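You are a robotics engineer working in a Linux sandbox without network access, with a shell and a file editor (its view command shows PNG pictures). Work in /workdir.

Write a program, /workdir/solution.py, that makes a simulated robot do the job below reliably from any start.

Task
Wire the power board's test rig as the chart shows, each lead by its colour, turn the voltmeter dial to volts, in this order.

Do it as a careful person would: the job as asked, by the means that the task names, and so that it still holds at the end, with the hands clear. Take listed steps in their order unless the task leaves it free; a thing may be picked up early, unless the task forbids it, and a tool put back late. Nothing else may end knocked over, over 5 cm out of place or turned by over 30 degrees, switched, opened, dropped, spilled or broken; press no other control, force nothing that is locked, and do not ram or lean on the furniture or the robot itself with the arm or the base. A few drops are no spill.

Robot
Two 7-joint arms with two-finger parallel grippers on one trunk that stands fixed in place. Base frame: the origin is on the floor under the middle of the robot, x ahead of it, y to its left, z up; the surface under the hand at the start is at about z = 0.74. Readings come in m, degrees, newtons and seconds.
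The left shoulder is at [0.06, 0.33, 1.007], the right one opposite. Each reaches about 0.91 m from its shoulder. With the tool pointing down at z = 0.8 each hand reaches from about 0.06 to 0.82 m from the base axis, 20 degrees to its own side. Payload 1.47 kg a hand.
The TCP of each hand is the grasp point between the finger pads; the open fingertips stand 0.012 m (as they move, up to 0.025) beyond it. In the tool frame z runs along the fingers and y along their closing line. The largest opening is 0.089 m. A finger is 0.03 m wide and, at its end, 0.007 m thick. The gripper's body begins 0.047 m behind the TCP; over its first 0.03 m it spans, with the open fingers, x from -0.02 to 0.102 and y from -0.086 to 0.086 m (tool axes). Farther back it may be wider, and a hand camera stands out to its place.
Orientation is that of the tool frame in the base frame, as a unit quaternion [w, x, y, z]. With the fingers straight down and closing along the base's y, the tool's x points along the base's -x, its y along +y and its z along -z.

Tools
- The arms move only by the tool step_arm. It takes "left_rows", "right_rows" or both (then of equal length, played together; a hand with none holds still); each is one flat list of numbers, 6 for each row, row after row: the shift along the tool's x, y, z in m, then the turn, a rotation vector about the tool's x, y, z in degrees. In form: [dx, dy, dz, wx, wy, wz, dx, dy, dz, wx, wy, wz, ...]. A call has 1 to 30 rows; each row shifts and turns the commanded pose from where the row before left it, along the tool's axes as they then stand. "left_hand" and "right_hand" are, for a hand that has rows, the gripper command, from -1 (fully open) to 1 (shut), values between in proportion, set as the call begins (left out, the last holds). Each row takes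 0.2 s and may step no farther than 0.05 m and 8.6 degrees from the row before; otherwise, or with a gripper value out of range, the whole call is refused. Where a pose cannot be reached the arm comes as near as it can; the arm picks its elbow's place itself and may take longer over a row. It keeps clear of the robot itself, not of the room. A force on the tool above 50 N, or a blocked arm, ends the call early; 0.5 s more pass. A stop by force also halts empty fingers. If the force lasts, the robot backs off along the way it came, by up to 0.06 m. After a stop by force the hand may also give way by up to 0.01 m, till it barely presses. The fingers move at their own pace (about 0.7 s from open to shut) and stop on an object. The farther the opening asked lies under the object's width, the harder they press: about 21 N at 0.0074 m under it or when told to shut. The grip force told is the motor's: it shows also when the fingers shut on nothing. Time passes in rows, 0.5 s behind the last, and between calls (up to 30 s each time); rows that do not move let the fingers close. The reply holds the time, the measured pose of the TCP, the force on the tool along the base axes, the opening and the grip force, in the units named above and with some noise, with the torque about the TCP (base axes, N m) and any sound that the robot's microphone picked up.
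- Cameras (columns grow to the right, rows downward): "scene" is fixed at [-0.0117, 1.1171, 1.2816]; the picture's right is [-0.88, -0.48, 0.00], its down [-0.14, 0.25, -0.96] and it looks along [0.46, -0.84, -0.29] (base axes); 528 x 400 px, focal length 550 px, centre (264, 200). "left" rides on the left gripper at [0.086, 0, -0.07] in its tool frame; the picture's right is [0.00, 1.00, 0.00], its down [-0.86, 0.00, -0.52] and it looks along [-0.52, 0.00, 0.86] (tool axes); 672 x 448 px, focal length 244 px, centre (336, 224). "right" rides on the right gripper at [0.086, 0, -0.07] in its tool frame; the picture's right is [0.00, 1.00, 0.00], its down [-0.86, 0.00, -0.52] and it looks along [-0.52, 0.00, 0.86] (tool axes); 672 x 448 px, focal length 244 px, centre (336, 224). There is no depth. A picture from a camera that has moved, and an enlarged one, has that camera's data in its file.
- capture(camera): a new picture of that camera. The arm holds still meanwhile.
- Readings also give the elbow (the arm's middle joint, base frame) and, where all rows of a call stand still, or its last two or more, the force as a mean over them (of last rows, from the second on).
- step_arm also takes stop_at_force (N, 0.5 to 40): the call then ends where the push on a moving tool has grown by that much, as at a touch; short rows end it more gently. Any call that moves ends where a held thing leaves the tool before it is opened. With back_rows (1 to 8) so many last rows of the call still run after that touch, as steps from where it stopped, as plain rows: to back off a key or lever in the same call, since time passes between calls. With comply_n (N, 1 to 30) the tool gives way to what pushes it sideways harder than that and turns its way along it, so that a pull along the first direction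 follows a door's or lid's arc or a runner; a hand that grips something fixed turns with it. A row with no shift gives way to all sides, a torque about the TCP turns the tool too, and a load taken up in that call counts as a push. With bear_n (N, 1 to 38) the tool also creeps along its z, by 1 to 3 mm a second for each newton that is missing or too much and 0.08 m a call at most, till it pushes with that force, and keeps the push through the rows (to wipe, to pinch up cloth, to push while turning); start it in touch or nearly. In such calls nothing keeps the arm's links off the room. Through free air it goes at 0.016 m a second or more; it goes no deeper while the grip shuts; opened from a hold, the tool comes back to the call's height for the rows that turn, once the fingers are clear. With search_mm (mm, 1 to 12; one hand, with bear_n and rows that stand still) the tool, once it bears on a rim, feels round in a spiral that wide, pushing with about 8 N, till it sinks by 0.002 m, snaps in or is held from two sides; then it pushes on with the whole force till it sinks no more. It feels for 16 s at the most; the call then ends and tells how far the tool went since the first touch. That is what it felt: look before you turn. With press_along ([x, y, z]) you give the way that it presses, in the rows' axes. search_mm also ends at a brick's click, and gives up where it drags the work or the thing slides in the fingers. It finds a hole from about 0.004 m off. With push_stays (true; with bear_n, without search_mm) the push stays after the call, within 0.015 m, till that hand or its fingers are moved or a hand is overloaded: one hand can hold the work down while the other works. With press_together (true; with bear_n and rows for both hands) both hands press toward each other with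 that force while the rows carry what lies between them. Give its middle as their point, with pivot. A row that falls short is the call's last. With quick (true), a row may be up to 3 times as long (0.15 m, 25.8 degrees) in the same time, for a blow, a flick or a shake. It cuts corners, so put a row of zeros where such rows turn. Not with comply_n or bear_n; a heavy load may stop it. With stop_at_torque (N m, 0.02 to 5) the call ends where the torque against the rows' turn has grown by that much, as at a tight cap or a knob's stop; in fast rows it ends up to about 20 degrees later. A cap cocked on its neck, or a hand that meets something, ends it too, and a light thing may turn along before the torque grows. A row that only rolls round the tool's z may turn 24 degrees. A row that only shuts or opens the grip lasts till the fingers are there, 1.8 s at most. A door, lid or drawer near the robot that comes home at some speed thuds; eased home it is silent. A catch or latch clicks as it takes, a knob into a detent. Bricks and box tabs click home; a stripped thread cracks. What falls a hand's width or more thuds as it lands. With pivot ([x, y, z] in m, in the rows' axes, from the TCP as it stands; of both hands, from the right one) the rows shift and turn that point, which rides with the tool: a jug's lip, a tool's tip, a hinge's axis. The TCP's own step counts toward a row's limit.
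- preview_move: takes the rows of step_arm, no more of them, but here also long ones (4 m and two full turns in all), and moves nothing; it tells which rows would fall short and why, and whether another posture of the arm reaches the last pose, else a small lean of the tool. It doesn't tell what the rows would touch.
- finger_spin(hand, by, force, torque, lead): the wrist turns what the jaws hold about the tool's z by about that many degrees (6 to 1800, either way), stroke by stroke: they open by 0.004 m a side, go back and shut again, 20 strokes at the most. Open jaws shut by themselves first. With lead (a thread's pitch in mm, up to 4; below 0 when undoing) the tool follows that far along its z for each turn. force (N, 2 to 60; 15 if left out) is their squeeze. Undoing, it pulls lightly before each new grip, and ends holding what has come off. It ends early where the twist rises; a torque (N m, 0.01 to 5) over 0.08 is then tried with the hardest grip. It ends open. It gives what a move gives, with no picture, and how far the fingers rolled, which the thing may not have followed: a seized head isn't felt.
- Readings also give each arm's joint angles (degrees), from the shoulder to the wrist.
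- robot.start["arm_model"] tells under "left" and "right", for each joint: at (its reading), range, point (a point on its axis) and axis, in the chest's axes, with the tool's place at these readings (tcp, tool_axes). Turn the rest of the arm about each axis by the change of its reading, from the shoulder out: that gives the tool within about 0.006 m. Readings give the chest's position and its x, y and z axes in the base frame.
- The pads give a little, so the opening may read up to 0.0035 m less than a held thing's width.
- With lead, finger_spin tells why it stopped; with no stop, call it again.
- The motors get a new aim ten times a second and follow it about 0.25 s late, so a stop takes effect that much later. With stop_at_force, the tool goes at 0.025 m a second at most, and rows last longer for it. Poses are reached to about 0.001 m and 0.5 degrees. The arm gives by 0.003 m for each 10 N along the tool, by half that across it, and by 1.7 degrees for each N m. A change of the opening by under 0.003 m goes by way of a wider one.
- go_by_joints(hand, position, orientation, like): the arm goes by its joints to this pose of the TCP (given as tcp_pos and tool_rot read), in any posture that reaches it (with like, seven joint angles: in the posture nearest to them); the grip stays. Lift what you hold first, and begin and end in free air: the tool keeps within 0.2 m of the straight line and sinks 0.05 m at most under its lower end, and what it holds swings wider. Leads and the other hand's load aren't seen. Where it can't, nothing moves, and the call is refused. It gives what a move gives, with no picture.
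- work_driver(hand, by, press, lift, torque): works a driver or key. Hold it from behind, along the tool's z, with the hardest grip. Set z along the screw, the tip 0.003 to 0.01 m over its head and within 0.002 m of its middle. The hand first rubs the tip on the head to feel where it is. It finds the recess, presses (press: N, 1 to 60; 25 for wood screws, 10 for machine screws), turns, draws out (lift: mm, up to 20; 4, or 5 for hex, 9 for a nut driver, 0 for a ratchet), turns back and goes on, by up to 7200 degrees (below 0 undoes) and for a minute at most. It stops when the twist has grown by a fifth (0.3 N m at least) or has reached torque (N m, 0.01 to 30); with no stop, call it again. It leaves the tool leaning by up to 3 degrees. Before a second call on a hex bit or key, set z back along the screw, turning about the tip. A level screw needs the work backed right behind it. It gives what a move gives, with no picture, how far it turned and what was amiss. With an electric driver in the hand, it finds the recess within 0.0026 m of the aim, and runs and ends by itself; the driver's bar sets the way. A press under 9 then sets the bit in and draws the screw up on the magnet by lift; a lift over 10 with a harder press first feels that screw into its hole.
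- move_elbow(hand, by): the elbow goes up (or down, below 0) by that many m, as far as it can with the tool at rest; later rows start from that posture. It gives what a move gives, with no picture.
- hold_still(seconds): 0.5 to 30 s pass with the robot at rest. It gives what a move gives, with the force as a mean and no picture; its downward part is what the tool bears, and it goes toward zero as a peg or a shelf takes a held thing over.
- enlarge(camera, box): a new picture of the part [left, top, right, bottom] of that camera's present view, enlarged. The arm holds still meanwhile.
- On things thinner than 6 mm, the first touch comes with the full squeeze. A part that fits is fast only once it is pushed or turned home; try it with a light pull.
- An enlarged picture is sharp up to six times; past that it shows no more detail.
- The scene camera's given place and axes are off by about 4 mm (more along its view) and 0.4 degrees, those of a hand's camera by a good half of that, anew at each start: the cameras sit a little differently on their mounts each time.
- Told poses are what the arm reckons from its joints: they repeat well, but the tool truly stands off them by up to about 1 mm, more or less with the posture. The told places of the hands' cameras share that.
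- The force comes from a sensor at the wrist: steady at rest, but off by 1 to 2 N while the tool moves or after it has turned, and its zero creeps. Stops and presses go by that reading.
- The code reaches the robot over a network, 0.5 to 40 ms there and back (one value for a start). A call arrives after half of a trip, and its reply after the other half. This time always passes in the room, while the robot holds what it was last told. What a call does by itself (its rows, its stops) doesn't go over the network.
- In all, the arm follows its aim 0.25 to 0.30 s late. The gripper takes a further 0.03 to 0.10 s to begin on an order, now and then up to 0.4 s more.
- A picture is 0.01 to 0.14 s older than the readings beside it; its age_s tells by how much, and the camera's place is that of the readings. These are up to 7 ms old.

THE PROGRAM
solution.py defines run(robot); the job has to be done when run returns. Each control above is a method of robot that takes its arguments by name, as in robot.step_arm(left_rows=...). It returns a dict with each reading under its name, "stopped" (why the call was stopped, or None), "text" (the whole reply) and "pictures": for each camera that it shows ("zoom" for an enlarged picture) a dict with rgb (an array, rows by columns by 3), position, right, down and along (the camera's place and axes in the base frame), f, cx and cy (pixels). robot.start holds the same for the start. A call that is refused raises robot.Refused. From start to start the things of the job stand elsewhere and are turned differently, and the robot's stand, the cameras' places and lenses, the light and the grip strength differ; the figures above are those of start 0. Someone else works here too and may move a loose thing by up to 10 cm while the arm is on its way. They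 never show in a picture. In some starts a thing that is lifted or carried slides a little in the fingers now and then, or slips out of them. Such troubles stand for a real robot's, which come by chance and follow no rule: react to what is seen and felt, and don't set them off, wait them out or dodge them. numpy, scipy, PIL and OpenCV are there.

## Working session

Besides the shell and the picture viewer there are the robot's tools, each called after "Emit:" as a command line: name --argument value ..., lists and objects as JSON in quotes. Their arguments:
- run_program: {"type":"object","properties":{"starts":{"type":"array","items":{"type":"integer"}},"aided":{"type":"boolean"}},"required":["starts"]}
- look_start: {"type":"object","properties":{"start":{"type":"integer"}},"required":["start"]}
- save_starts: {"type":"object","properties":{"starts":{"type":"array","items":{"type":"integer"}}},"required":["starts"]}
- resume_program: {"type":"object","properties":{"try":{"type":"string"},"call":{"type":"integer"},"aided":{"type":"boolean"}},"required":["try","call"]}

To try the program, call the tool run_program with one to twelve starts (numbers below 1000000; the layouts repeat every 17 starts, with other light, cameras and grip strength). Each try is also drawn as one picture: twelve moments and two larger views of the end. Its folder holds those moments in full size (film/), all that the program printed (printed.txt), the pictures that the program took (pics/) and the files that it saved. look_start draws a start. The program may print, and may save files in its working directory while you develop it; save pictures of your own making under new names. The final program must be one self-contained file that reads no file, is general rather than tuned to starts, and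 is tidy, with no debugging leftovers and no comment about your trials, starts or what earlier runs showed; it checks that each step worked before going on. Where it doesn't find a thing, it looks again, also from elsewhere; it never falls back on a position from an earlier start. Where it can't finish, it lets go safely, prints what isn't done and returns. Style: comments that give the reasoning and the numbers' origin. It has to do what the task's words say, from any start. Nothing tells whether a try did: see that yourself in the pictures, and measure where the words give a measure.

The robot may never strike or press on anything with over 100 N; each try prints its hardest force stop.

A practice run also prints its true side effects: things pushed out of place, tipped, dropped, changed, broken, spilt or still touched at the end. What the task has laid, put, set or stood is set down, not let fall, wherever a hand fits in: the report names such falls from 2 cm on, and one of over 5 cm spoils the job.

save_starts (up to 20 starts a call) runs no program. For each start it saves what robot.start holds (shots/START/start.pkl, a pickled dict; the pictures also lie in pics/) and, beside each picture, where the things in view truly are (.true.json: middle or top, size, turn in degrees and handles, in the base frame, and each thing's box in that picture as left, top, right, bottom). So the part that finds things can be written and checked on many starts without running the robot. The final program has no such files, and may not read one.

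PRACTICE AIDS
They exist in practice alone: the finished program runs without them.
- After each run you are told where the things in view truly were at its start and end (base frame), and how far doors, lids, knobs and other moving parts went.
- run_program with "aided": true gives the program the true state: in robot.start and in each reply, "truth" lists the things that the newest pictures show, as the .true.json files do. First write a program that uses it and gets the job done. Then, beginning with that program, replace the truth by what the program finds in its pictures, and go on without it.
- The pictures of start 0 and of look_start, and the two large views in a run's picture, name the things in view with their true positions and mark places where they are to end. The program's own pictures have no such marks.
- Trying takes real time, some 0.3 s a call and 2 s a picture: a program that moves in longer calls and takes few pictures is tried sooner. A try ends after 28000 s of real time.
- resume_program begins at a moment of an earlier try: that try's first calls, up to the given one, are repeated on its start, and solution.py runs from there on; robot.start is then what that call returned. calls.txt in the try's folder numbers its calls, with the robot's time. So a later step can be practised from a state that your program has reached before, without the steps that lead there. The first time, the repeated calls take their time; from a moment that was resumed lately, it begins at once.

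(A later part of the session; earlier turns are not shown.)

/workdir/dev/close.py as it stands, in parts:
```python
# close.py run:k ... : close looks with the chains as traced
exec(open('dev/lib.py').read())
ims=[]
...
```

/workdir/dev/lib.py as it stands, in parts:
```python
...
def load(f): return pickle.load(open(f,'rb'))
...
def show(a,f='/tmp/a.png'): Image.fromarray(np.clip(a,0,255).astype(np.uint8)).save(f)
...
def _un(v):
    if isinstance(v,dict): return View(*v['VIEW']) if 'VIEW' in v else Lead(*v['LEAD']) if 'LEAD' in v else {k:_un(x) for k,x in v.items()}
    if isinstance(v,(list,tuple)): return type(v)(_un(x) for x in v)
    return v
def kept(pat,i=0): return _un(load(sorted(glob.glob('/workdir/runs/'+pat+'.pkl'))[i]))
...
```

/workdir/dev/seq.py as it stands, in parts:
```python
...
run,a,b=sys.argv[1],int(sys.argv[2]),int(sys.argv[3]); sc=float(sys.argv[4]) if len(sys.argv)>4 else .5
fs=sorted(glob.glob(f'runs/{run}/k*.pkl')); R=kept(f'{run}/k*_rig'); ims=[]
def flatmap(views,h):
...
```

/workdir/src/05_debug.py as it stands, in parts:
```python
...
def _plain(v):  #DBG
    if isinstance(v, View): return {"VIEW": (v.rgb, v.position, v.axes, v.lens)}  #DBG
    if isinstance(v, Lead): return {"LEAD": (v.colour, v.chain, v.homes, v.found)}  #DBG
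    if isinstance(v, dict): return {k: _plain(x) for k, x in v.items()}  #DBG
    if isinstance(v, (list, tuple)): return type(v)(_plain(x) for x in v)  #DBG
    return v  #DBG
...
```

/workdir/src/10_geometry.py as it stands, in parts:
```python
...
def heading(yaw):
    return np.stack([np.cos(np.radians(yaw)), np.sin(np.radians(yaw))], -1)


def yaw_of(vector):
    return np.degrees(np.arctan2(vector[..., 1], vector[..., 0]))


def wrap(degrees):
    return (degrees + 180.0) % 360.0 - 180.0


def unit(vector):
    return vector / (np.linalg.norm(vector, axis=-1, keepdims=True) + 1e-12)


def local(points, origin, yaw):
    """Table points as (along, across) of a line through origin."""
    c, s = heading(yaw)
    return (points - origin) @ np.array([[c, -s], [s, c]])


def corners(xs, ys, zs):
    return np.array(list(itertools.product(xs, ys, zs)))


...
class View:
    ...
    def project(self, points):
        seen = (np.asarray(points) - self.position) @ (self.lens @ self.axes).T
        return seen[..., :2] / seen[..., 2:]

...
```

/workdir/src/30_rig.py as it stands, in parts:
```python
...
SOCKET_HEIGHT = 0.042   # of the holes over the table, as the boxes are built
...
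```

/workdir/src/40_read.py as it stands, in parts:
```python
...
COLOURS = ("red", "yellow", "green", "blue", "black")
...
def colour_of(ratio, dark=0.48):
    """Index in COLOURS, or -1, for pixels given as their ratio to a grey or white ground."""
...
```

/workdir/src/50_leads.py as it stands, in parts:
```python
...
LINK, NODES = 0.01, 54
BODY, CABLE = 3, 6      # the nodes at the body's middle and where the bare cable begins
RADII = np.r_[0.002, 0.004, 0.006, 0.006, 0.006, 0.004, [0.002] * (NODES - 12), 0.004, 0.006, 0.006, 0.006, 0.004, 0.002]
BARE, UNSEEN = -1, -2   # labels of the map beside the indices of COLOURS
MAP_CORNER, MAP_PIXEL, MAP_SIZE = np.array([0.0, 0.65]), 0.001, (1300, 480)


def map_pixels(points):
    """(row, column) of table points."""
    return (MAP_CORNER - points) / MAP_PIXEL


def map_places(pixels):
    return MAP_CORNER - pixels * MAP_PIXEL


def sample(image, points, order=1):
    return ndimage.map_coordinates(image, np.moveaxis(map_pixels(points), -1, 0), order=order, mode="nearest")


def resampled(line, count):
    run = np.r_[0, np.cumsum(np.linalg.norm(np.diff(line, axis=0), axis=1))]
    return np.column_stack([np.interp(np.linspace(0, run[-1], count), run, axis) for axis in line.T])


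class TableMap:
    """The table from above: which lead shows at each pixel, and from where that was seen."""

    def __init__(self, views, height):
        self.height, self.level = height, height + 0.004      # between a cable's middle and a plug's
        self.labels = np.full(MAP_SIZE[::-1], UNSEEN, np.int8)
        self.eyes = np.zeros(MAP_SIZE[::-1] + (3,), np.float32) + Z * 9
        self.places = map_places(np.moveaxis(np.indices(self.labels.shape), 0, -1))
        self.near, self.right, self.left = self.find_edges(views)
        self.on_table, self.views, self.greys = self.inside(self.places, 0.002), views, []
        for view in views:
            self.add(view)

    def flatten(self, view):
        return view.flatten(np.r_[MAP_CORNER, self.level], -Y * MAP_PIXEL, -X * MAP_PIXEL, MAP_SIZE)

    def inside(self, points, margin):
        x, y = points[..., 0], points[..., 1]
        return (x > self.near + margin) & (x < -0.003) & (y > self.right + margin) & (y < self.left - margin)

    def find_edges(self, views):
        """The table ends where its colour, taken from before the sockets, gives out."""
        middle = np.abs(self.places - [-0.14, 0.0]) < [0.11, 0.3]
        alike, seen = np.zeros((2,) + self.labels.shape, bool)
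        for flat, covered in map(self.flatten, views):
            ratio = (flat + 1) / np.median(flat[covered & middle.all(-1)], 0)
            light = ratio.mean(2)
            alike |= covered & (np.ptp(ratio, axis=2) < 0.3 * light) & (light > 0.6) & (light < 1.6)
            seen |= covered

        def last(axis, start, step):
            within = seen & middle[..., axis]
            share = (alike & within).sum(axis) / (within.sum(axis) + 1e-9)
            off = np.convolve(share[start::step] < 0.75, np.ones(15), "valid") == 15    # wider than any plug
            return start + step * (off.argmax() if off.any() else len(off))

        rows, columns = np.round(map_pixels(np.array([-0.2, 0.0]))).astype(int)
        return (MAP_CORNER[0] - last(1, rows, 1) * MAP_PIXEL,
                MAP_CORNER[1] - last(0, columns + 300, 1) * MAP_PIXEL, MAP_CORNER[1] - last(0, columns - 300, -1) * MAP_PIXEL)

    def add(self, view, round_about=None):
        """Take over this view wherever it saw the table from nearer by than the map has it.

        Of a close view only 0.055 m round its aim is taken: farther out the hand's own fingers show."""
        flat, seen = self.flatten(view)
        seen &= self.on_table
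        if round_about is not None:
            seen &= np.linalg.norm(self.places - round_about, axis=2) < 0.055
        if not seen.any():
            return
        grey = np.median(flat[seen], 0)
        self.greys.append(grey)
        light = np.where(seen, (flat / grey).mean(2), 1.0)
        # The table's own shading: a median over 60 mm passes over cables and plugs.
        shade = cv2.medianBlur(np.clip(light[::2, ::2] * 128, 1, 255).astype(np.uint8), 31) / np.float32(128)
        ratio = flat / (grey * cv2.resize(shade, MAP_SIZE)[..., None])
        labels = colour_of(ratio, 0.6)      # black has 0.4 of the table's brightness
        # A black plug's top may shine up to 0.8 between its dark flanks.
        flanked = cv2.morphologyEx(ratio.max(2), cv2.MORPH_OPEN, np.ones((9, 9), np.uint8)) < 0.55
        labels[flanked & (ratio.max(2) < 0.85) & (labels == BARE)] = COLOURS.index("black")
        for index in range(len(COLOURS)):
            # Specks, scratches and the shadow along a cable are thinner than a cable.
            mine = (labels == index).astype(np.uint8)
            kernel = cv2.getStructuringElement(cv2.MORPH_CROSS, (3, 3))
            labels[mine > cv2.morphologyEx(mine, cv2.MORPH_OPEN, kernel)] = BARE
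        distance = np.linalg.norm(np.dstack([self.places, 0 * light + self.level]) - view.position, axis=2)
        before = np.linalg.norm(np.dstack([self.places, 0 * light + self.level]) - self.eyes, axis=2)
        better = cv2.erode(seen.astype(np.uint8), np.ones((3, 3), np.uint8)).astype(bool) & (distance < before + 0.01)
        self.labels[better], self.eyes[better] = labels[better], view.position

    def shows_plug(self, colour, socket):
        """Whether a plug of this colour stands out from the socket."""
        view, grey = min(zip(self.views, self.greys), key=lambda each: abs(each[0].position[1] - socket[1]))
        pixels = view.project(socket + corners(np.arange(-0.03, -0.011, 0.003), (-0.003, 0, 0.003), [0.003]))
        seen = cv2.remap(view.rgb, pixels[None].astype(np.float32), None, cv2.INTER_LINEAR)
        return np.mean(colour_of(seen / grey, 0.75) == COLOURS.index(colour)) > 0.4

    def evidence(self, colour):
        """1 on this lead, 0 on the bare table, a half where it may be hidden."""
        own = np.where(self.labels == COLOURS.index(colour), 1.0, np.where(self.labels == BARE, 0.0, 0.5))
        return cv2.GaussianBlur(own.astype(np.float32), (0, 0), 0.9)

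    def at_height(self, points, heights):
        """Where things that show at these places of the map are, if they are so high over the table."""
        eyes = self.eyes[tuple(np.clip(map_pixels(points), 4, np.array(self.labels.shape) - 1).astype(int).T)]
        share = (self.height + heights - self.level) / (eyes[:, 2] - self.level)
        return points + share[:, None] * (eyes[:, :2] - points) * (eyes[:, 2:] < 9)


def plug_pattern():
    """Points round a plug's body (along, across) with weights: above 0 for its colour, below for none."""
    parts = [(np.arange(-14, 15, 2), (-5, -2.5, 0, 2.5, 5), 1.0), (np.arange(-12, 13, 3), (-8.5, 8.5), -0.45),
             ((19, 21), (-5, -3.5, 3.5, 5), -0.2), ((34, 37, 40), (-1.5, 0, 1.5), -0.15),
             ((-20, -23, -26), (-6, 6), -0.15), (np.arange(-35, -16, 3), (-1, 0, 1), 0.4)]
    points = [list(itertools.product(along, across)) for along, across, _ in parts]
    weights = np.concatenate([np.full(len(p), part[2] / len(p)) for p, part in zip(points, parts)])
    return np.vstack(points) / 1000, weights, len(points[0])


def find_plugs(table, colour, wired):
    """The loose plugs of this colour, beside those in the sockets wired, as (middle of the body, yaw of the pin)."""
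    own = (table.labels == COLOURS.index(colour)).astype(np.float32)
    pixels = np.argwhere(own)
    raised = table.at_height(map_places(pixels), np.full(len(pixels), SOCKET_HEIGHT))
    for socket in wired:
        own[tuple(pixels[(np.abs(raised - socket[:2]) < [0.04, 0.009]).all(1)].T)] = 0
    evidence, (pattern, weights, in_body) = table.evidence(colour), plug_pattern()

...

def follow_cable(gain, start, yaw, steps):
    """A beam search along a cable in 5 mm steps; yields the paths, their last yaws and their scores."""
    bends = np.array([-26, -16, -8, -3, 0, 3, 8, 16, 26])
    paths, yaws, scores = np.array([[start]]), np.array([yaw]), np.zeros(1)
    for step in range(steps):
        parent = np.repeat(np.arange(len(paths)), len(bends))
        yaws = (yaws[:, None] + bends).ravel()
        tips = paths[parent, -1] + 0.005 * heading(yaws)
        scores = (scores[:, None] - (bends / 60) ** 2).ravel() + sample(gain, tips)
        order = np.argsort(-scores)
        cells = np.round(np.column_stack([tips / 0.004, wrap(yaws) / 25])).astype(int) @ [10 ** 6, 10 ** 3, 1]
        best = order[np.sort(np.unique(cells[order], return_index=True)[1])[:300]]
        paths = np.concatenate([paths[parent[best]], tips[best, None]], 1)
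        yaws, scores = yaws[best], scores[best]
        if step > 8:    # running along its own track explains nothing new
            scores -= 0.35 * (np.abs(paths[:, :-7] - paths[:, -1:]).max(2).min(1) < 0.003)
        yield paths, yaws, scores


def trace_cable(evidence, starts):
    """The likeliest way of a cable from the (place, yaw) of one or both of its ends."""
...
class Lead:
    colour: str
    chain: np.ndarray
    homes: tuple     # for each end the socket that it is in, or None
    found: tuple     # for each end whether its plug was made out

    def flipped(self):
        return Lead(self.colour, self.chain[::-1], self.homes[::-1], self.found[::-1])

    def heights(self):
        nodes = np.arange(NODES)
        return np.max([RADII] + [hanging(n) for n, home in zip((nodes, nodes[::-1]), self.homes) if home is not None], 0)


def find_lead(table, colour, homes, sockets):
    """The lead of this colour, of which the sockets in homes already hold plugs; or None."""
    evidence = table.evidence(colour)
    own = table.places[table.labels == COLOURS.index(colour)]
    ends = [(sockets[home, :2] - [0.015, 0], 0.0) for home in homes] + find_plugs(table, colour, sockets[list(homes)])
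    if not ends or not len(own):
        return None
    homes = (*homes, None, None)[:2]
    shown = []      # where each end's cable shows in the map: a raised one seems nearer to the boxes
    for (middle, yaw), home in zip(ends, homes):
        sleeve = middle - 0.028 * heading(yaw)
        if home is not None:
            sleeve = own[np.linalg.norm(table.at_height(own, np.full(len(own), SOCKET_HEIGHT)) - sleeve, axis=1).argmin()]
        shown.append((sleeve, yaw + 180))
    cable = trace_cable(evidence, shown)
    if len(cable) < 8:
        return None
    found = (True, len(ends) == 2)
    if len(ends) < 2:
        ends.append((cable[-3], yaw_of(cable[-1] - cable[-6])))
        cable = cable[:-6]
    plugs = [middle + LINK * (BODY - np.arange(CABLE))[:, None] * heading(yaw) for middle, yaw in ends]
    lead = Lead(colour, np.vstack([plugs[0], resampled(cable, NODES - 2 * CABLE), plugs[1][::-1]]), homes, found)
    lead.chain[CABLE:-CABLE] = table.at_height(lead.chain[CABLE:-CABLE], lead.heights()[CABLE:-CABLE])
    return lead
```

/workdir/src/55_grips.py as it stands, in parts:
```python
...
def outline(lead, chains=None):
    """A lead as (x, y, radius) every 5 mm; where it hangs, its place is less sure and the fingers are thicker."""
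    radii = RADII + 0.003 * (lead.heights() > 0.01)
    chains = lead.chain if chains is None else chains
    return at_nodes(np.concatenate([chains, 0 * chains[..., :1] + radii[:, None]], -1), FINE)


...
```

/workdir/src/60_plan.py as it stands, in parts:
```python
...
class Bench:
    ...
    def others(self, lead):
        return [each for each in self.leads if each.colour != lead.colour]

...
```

View /tmp/a.png

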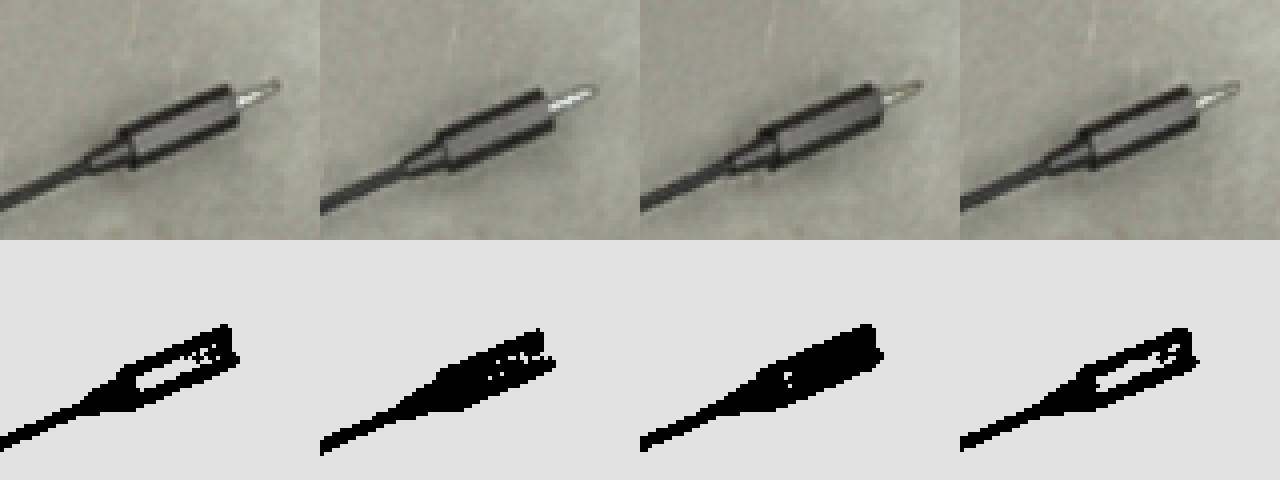

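```bash
cd /workdir && mkdir -p old && cp -r src old/src_012 && python - <<'E'
import re
p='src/50_leads.py'; s=open(p).read()
a=s.index('class TableMap:'); b=s.index('def plug_pattern')
s=s[:a]+'''class TableMap:
    """The table from above: its edges, and for each view which lead shows at each pixel."""

    def __init__(self, views, height):
        self.height, self.level = height, height + 0.004      # between a cable's middle and a plug's
        self.near, self.right, self.left = self.find_edges(views)
        self.views, self.greys, self.layers = [], [], []
        for view in views:
            self.add(view)

    def flatten(self, view):
        return view.flatten(np.r_[MAP_CORNER, self.level], -Y * MAP_PIXEL, -X * MAP_PIXEL, MAP_SIZE)

    def beyond_edges(self, points):
        """How far points are beyond the near, the right and the left edge."""
        return np.stack([self.near - points[..., 0], self.right - points[..., 1], points[..., 1] - self.left], -1)

    def inside(self, points, margin):
        return (self.beyond_edges(points).max(-1) < -margin) & (points[..., 0] < -0.003)

    def find_edges(self, views):
        """The table ends where its colour, taken from before the sockets, gives out."""
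        middle = np.abs(MAP_PLACES - [-0.14, 0.0]) < [0.11, 0.3]
        alike, seen = np.zeros((2, *MAP_SIZE[::-1]), bool)
        for flat, covered in map(self.flatten, views):
            ratio = (flat + 1) / np.median(flat[covered & middle.all(-1)], 0)
            light = ratio.mean(2)
            alike |= covered & (np.ptp(ratio, axis=2) < 0.3 * light) & (light > 0.6) & (light < 1.6)
            seen |= covered

        def last(axis, start, step):
            within = seen & middle[..., axis]
            share = (alike & within).sum(axis) / (within.sum(axis) + 1e-9)
            off = np.convolve(share[start::step] < 0.75, np.ones(15), "valid") == 15    # wider than any plug
            return start + step * (off.argmax() if off.any() else len(off))

        row, column = np.round(map_pixels(np.array([-0.2, 0.0]))).astype(int)
        right, left = (MAP_CORNER[1] - last(0, column + 300 * step, step) * MAP_PIXEL for step in (1, -1))
        return MAP_CORNER[0] - last(1, row, 1) * MAP_PIXEL, right, left

    def add(self, view, round_about=None):
        """Of a close view only 0.055 m round its aim is taken: farther out the hand's own fingers show."""
        flat, seen = self.flatten(view)
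        seen &= self.inside(MAP_PLACES, 0.002)
        if round_about is not None:
            seen &= np.linalg.norm(MAP_PLACES - round_about, axis=2) < 0.055
        if not seen.any():
            return
        grey = np.median(flat[seen], 0)
        light = np.where(seen, (flat / grey).mean(2), 1.0)
        # The table's own shading: a median over 60 mm passes over cables and plugs.
        shade = cv2.medianBlur(np.clip(light[::2, ::2] * 128, 1, 255).astype(np.uint8), 31) / np.float32(128)
        ratio = flat / (grey * cv2.resize(shade, MAP_SIZE)[..., None])
        labels = colour_of(ratio, 0.6).astype(np.int8)      # black has 0.4 of the table's brightness
        # A black plug's 6 mm top facet may shine as bright as the table; its flanks stay dark.
        disc = cv2.getStructuringElement(cv2.MORPH_ELLIPSE, (9, 9))
        labels[(cv2.morphologyEx(ratio.max(2), cv2.MORPH_OPEN, disc) < 0.55) & (labels == BARE)] = COLOURS.index("black")
        for index in range(len(COLOURS)):
            # Specks, scratches and the shadow along a cable are thinner than a cable.
            mine = (labels == index).astype(np.uint8)
            labels[mine > cv2.morphologyEx(mine, cv2.MORPH_OPEN, cv2.getStructuringElement(cv2.MORPH_CROSS, (3, 3)))] = BARE
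        labels[~ndimage.binary_erosion(seen)] = UNSEEN
        self.views.append(view)
        self.greys.append(grey)
        self.layers.append(labels)

    def shows_plug(self, colour, socket):
        """Whether a plug of this colour stands out from the socket."""
        view, grey = min(zip(self.views, self.greys), key=lambda each: abs(each[0].position[1] - socket[1]))
        pixels = view.project(socket + corners(np.arange(-0.03, -0.011, 0.003), (-0.003, 0, 0.003), [0.003]))
        seen = cv2.remap(view.rgb, pixels[None].astype(np.float32), None, cv2.INTER_LINEAR)
        return np.mean(colour_of(seen / grey, 0.75) == COLOURS.index(colour)) > 0.4


class Sheet:
    """What shows of one lead, each pixel from the view that is nearest to it.

    A raised cable shows at different places in different views and would vanish in their seam, so within
    0.13 m of the lead's wired sockets, where it is raised, the view nearest to the socket goes first."""

    def __init__(self, table, colour, wired):
        self.table, stands_for = table, MAP_PLACES.copy()
        if len(wired):
            apart = np.linalg.norm(MAP_PLACES[..., None, :] - wired[:, :2] + [0.04, 0], axis=3)
            stands_for[..., 1] = np.where(apart.min(2) < 0.13, wired[apart.argmin(2), 1], MAP_PLACES[..., 1])
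        self.eyes = np.array([view.position for view in table.views])
        # Height counts threefold, which puts a close view before all others.
        self.source = np.argmin([np.linalg.norm(stands_for - eye[:2], axis=2) + 3 * eye[2] + 9 * (labels == UNSEEN)
                                 for eye, labels in zip(self.eyes, table.layers)], 0)
        labels = np.choose(self.source, table.layers)
        self.own = labels == COLOURS.index(colour)
        # 1 on this lead, 0 on the bare table, a half where it may be hidden.
        self.evidence = cv2.GaussianBlur(np.where(self.own, 1.0, 0.5 * (labels != BARE)).astype(np.float32), (0, 0), 0.9)

    def at_height(self, points, heights):
        """Where things that show at these places of the map are, if they are so high over the table."""
        eyes = self.eyes[sample(self.source, points, 0)]
        share = (self.table.height + heights - self.table.level) / (eyes[:, 2] - self.table.level)
        return points + share[:, None] * (eyes[:, :2] - points)


'''+s[b:]
s=s.replace('''MAP_CORNER, MAP_PIXEL, MAP_SIZE = np.array([0.0, 0.65]), 0.001, (1300, 480)
''','''MAP_CORNER, MAP_PIXEL, MAP_SIZE = np.array([0.0, 0.65]), 0.001, (1300, 480)
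MAP_PLACES = MAP_CORNER - np.moveaxis(np.indices(MAP_SIZE[::-1]), 0, -1) * MAP_PIXEL
''').replace('''def map_places(pixels):
    return MAP_CORNER - pixels * MAP_PIXEL


''','')
a=s.index('def find_plugs'); b=s.index('def follow_cable')
s=s[:a]+'''def find_plugs(sheet, wired):
    """The loose plugs beside those in the sockets wired, as (middle of the body, yaw of the pin, whether sure)."""
    own, evidence, (pattern, weights, in_body) = sheet.own.astype(np.float32), sheet.evidence.copy(), plug_pattern()
    raised = sheet.at_height(MAP_PLACES[sheet.own], SOCKET_HEIGHT)
    for socket in wired:
        own[sheet.own] *= (np.abs(raised - socket[:2]) > [0.04, 0.009]).any(1)

    def spots(poses):
        along = heading(poses[:, 2])[:, None]
        return poses[:, None, :2] + pattern[:, :1] * along + pattern[:, 1:] * along[..., ::-1] * [-1, 1]

    def best_of(poses):
        return poses[(sample(evidence, spots(poses)) @ weights).argmax()]

    plugs = []
    while len(plugs) + len(wired) < 2 and own.any():
        thickness = cv2.GaussianBlur(own, (0, 0), 4.0)[::2, ::2]      # 0.85 on a plug, 0.4 on a cable
        thick = MAP_PLACES[::2, ::2][thickness >= min(0.5, thickness.max())][:1500]
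        pose = best_of(np.array([(*point, yaw) for point in thick for yaw in range(-180, 180, 10)]))
        for shift, angle in ((0.001, 3.0), (0.0003, 1.0)):
            pose = best_of(pose + np.array(list(itertools.product(range(-3, 4), repeat=3))) * [shift, shift, angle])
        body = spots(pose[None])[0, :in_body]
        sure = sample(evidence, body).mean() > 0.72 and sample(own, body).mean() > 0.5
        # Its flanks show at the height of its axis; its front, seen from behind, at that of its top.
        axis, top = sheet.at_height(np.tile(pose[:2], (2, 1)), np.array([0.006, 0.012]))
        if sure or len(plugs) + len(wired) == 0:      # a doubtful one at least gives a place to trace the cable from
            plugs.append((axis + min(0.0, (top - axis) @ heading(pose[2])) * heading(pose[2]), wrap(pose[2]), sure))
        if not sure:
            break
        # What this plug explains is no evidence for the next, and no evidence against one that touches it.
        taken = (np.abs(local(MAP_PLACES, pose[:2], pose[2])) < [0.019, 0.0065]).all(-1)
        own[taken], evidence[taken] = 0.0, 0.2
    return plugs


'''+s[b:]
a=s.index('def find_lead')
s=s[:a]+'''def run_on(cable, table):
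    """A cable that was traced from one end, run on to its whole length: straight on, or out over the edge."""
    beyond = table.beyond_edges(cable[-1])
    way = np.array([[-1, 0], [0, -1], [0, 1]])[beyond.argmax()] if beyond.max() > -0.025 else unit(cable[-1] - cable[-6])
    steps = round((NODES - 1 - CABLE - BODY) * LINK / STRIDE)
    return np.vstack([cable, cable[-1] + STRIDE * np.arange(1, steps)[:, None] * way])[:steps + 1]


def find_lead(table, colour, homes, sockets):
    """The lead of this colour, of which the sockets in homes already hold plugs; or None."""
    wired = sockets[list(homes)]
    sheet = Sheet(table, colour, wired)
    own = MAP_PLACES[sheet.own]
    if len(own) < 200:      # 50 mm of cable
        return None
    ends = [(socket[:2] - [0.015, 0], 0.0, True) for socket in wired] + find_plugs(sheet, wired)
    homes = (*homes, None, None)[:2]
    shown = []      # where each end's cable shows in the map: a raised one seems nearer to the boxes
    for (middle, yaw, _), home in zip(ends, homes):
        sleeve = middle - 0.028 * heading(yaw)
        if home is not None:
            sleeve = own[np.linalg.norm(sheet.at_height(own, SOCKET_HEIGHT) - sleeve, axis=1).argmin()]
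        shown.append((sleeve, yaw + 180))
    cable = trace_cable(sheet.evidence, shown)
    if len(cable) < 8:
        return None
    if len(ends) < 2:
        cable = run_on(cable, table)
        ends.append((cable[-1], yaw_of(cable[-1] - cable[-6]), False))
        cable = cable[:-6]
    plugs = [middle + LINK * (BODY - np.arange(CABLE))[:, None] * heading(yaw) for middle, yaw, _ in ends]
    chain = np.vstack([plugs[0], resampled(cable, NODES - 2 * CABLE), plugs[1][::-1]])
    lead = Lead(colour, chain, homes, tuple(sure for *_, sure in ends), sample(sheet.evidence, chain) > 0.6)
    chain[CABLE:-CABLE] = sheet.at_height(chain[CABLE:-CABLE], lead.heights()[CABLE:-CABLE])
    return lead
'''
s=s.replace('''    found: tuple     # for each end whether its plug was made out

    def flipped(self):
        return Lead(self.colour, self.chain[::-1], self.homes[::-1], self.found[::-1])
''','''    found: tuple     # for each end whether its plug was made out
    shows: np.ndarray    # for each node whether it was seen rather than guessed

    def flipped(self):
        return Lead(self.colour, self.chain[::-1], self.homes[::-1], self.found[::-1], self.shows[::-1])
''')
s=s.replace('''"""A beam search along a cable in 5 mm steps; yields''','''"""A beam search along a cable, stride by stride; yields''').replace("+ 0.005 * heading(yaws)","+ STRIDE * heading(yaws)")
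s=s.replace('''BARE, UNSEEN = -1, -2 ''','''STRIDE = 0.005          # of tracing
BARE, UNSEEN = -1, -2 ''')
s=s.replace("share = (self.table.height + heights - self.table.level) / (eyes[:, 2] - self.table.level)","share = (self.table.height + heights - self.table.level) / (eyes[:, 2] - self.table.level)")
open(p,'w').write(s)
p='src/05_debug.py'; s=open(p).read()
s=s.replace("v.homes, v.found)","v.homes, v.found, v.shows)"); open(p,'w').write(s)
p='dev/lib.py'; s=open(p).read()
s=s.replace("Lead(*v['LEAD'])","Lead(*(tuple(v['LEAD'])+(np.ones(NODES,bool),))[:5])"); open(p,'w').write(s)
E
cat > dev/t22.py <<'E'
# perception regression over kept surveys: new chains vs kept ones
exec(open('dev/lib.py').read())
from multiprocessing import Pool
def one(f):
    K=_un(load(f)); R=kept(f.split('/')[-2]+'/k*_rig'); t0=time.process_time(); t=TableMap(K['views'],K['table']); out=[]
    for c in COLOURS:
        l=find_lead(t,c,K['wired'][c],R['sockets']); o=[x for x in K['leads'] if x.colour==c]
        if l is None or not o: out.append(f'{c} none {l is None} {not o}'); continue
        o=o[0]; d=min(np.linalg.norm(l.chain[[3,-4]]-x.chain[[3,-4]],axis=1).max() for x in (o,o.flipped()))
        far=cKDTree(outline(o)[:,:2]).query(l.chain)[0].max(); L=np.linalg.norm(np.diff(l.chain,axis=0),axis=1).sum()
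        hid=(~l.shows[6:-6]).sum()
        if d>0.003 or not all(l.found) or hid>8 or not .46<L<.56: out.append(f'{c} plug{d*1000:.0f} far{far*1000:.0f} L{L:.2f} hid{hid} {"" if all(l.found) else l.found}{"" if all(o.found) else " oldNF"}')
    return f.split('/')[-2][4:]+':'+f.split('/')[-1][1:4],out,time.process_time()-t0
if __name__=='__main__':
    fs=[f for p in sys.argv[1:] for f in sorted(glob.glob(f'runs/{p}/k*_survey.pkl')) if not('start22' in f and int(f.split('/')[-1][1:4])>50)]
    with Pool(8) as P: res=P.map(one,fs)
    for n,o,t in res:
        if o: print(n,'|'.join(o))
    print(len(res),np.mean([r[2] for r in res]))
E
export OMP_NUM_THREADS=1; nproc; time python dev/t22.py '010_*' '012_*' | cut -c1-160
```

```text
1
start1:003 yellow plug1 far12 L0.49 hid14 
start1:006 yellow plug1 far11 L0.49 hid14 
start1:012 blue plug3 far3 L0.52 hid0 
start1:015 blue plug3 far18 L0.54 hid3 
start1:018 blue plug3 far3 L0.52 hid0 
start1:021 blue plug3 far3 L0.52 hid1 
start1:027 black plug0 far1 L0.53 hid12 
start1:030 black plug1 far4 L0.52 hid9 
start1:033 blue plug3 far18 L0.53 hid4 
start1:036 blue plug3 far3 L0.51 hid3 
start1:039 blue plug4 far4 L0.51 hid1 
start1:042 blue plug4 far4 L0.51 hid1 
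start1:072 red plug1 far1 L0.44 hid0 
start1:075 red plug2 far2 L0.45 hid0 
start1:078 red plug2 far2 L0.45 hid0 
start12:003 green plug4 far3 L0.52 hid0 
start12:006 green plug4 far2 L0.52 hid1 
start12:009 green plug4 far2 L0.52 hid1 
start12:012 green plug4 far3 L0.52 hid1 
start12:015 green plug4 far3 L0.52 hid1 
start12:027 black plug2 far2 L0.52 hid9 
start16:003 yellow plug3 far2 L0.52 hid0 |green plug3 far3 L0.52 hid0 |blue plug3 far3 L0.52 hid0 
start16:006 yellow plug3 far3 L0.52 hid0 |green plug3 far2 L0.52 hid0 |blue plug3 far2 L0.52 hid0 |black plug3 far3 L0.52 hid2 
start16:009 yellow plug3 far3 L0.52 hid1 |green plug3 far3 L0.52 hid0 |blue plug3 far3 L0.52 hid0 
start16:012 yellow plug3 far3 L0.52 hid3 |green plug3 far3 L0.52 hid1 |blue plug3 far3 L0.52 hid0 
start16:015 yellow plug3 far3 L0.52 hid3 |green plug3 far3 L0.52 hid3 
start16:018 yellow plug3 far3 L0.52 hid2 |green plug3 far3 L0.52 hid1 
start16:021 yellow plug3 far3 L0.52 hid0 
start16:027 green plug7 far3 L0.51 hid5 (True, False)
start16:036 black plug7 far25 L0.63 hid16 
start17:012 green plug0 far4 L0.52 hid10 
start17:015 green plug0 far1 L0.52 hid9 
start17:018 green plug0 far1 L0.52 hid9 
start19:021 green plug0 far4 L0.52 hid9 
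start19:036 red plug0 far0 L0.44 hid3 
start19:039 red plug0 far0 L0.43 hid4 
start19:045 red plug0 far0 L0.43 hid4 
start19:054 red plug0 far0 L0.43 hid3 
start19:057 red plug0 far0 L0.44 hid2 |blue plug0 far6 L0.52 hid10 
start19:063 red plug0 far0 L0.44 hid2 
start19:065 red plug0 far0 L0.44 hid2 
start19:068 red plug0 far0 L0.44 hid2 
start21:021 black plug5 far6 L0.52 hid2  oldNF
start21:030 black plug5 far7 L0.52 hid2  oldNF
start21:033 black plug5 far8 L0.51 hid1  oldNF
start21:036 black plug5 far7 L0.51 hid1  oldNF
start22:005 yellow plug0 far13 L0.51 hid9 
start22:008 yellow plug305 far305 L0.53 hid27 (np.True_, False) oldNF
start22:014 yellow plug0 far5 L0.50 hid9 
start22:017 yellow plug0 far6 L0.49 hid9 
start22:038 black plug61 far91 L0.51 hid4 (True, False) oldNF
start22:041 black plug104 far109 L0.51 hid7 (True, False) oldNF
start22:044 black plug104 far109 L0.51 hid7 (True, False) oldNF
start22:047 black plug109 far113 L0.51 hid7 (True, False) oldNF
start22:050 black plug119 far123 L0.51 hid8 (True, False) oldNF
start23:003 green plug0 far5 L0.51 hid11 
start23:006 green plug0 far1 L0.51 hid11 
start23:009 green plug1 far3 L0.51 hid9 
start23:015 green plug0 far3 L0.51 hid9 
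start23:018 green plug0 far2 L0.51 hid9 
start24:003 red plug0 far2 L0.48 hid13 
start24:006 red plug0 far10 L0.48 hid13 
start24:009 red plug0 far4 L0.47 hid13 
start24:012 red plug0 far14 L0.48 hid13 
start24:015 red plug0 far1 L0.48 hid13 
start24:018 red plug0 far14 L0.48 hid14 
start25:003 yellow plug0 far8 L0.48 hid12 
start25:015 blue plug5 far3 L0.53 hid2 (np.True_, False) oldNF
start25:018 blue plug5 far3 L0.53 hid2 (np.True_, False) oldNF
193 2.7432718124922277
real	4m37.405s
user	8m22.184s
sys	0m28.626s
```

```bash
cd /workdir && export OMP_NUM_THREADS=1 && cat > dev/one.py <<'E'
# one.py run:k:colour ... : fresh trace of one lead on the survey picture
exec(open('dev/lib.py').read())
ims=[]
for a in sys.argv[1:]:
    run,k,c=a.split(':'); K=kept(f'{run}/k{int(k):03d}_survey'); R=kept(f'{run}/k*_rig'); t=TableMap(K['views'],K['table'])
    l=find_lead(t,c,K['wired'][c],R['sockets']); sh=Sheet(t,c,R['sockets'][K['wired'][c]])
    fl=[t.flatten(v)[0]/g*150 for v,g in zip(t.views,t.greys)]; im=np.clip(np.choose(sh.source[...,None],fl),0,255).astype(np.uint8)
    m=(l.chain.min(0)+l.chain.max(0))/2; r,cc=map_pixels(m).astype(int); r=np.clip(r,140,340); cc=np.clip(cc,140,1160)
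    im=cv2.resize(im[r-140:r+140,cc-140:cc+140],None,fx=1.5,fy=1.5,interpolation=cv2.INTER_CUBIC)
    for n,p in enumerate((map_pixels(l.chain)-[r-140,cc-140])*1.5): cv2.circle(im,(int(p[1]),int(p[0])),2,(255,0,255) if l.shows[n] else (0,255,255),-1)
    cv2.putText(im,a[9:]+str([int(x) for x in l.found]),(3,410),0,.6,(255,255,0),2); ims.append(im)
while len(ims)%3: ims.append(ims[0]*0)
show(np.vstack([np.hstack(ims[i:i+3]) for i in range(0,len(ims),3)]))
E
python dev/one.py 010_start16:27:green 010_start16:36:black 012_start22:8:yellow 012_start25:15:blue 010_start1:72:red 012_start22:41:black
```

```text
(no output)
```

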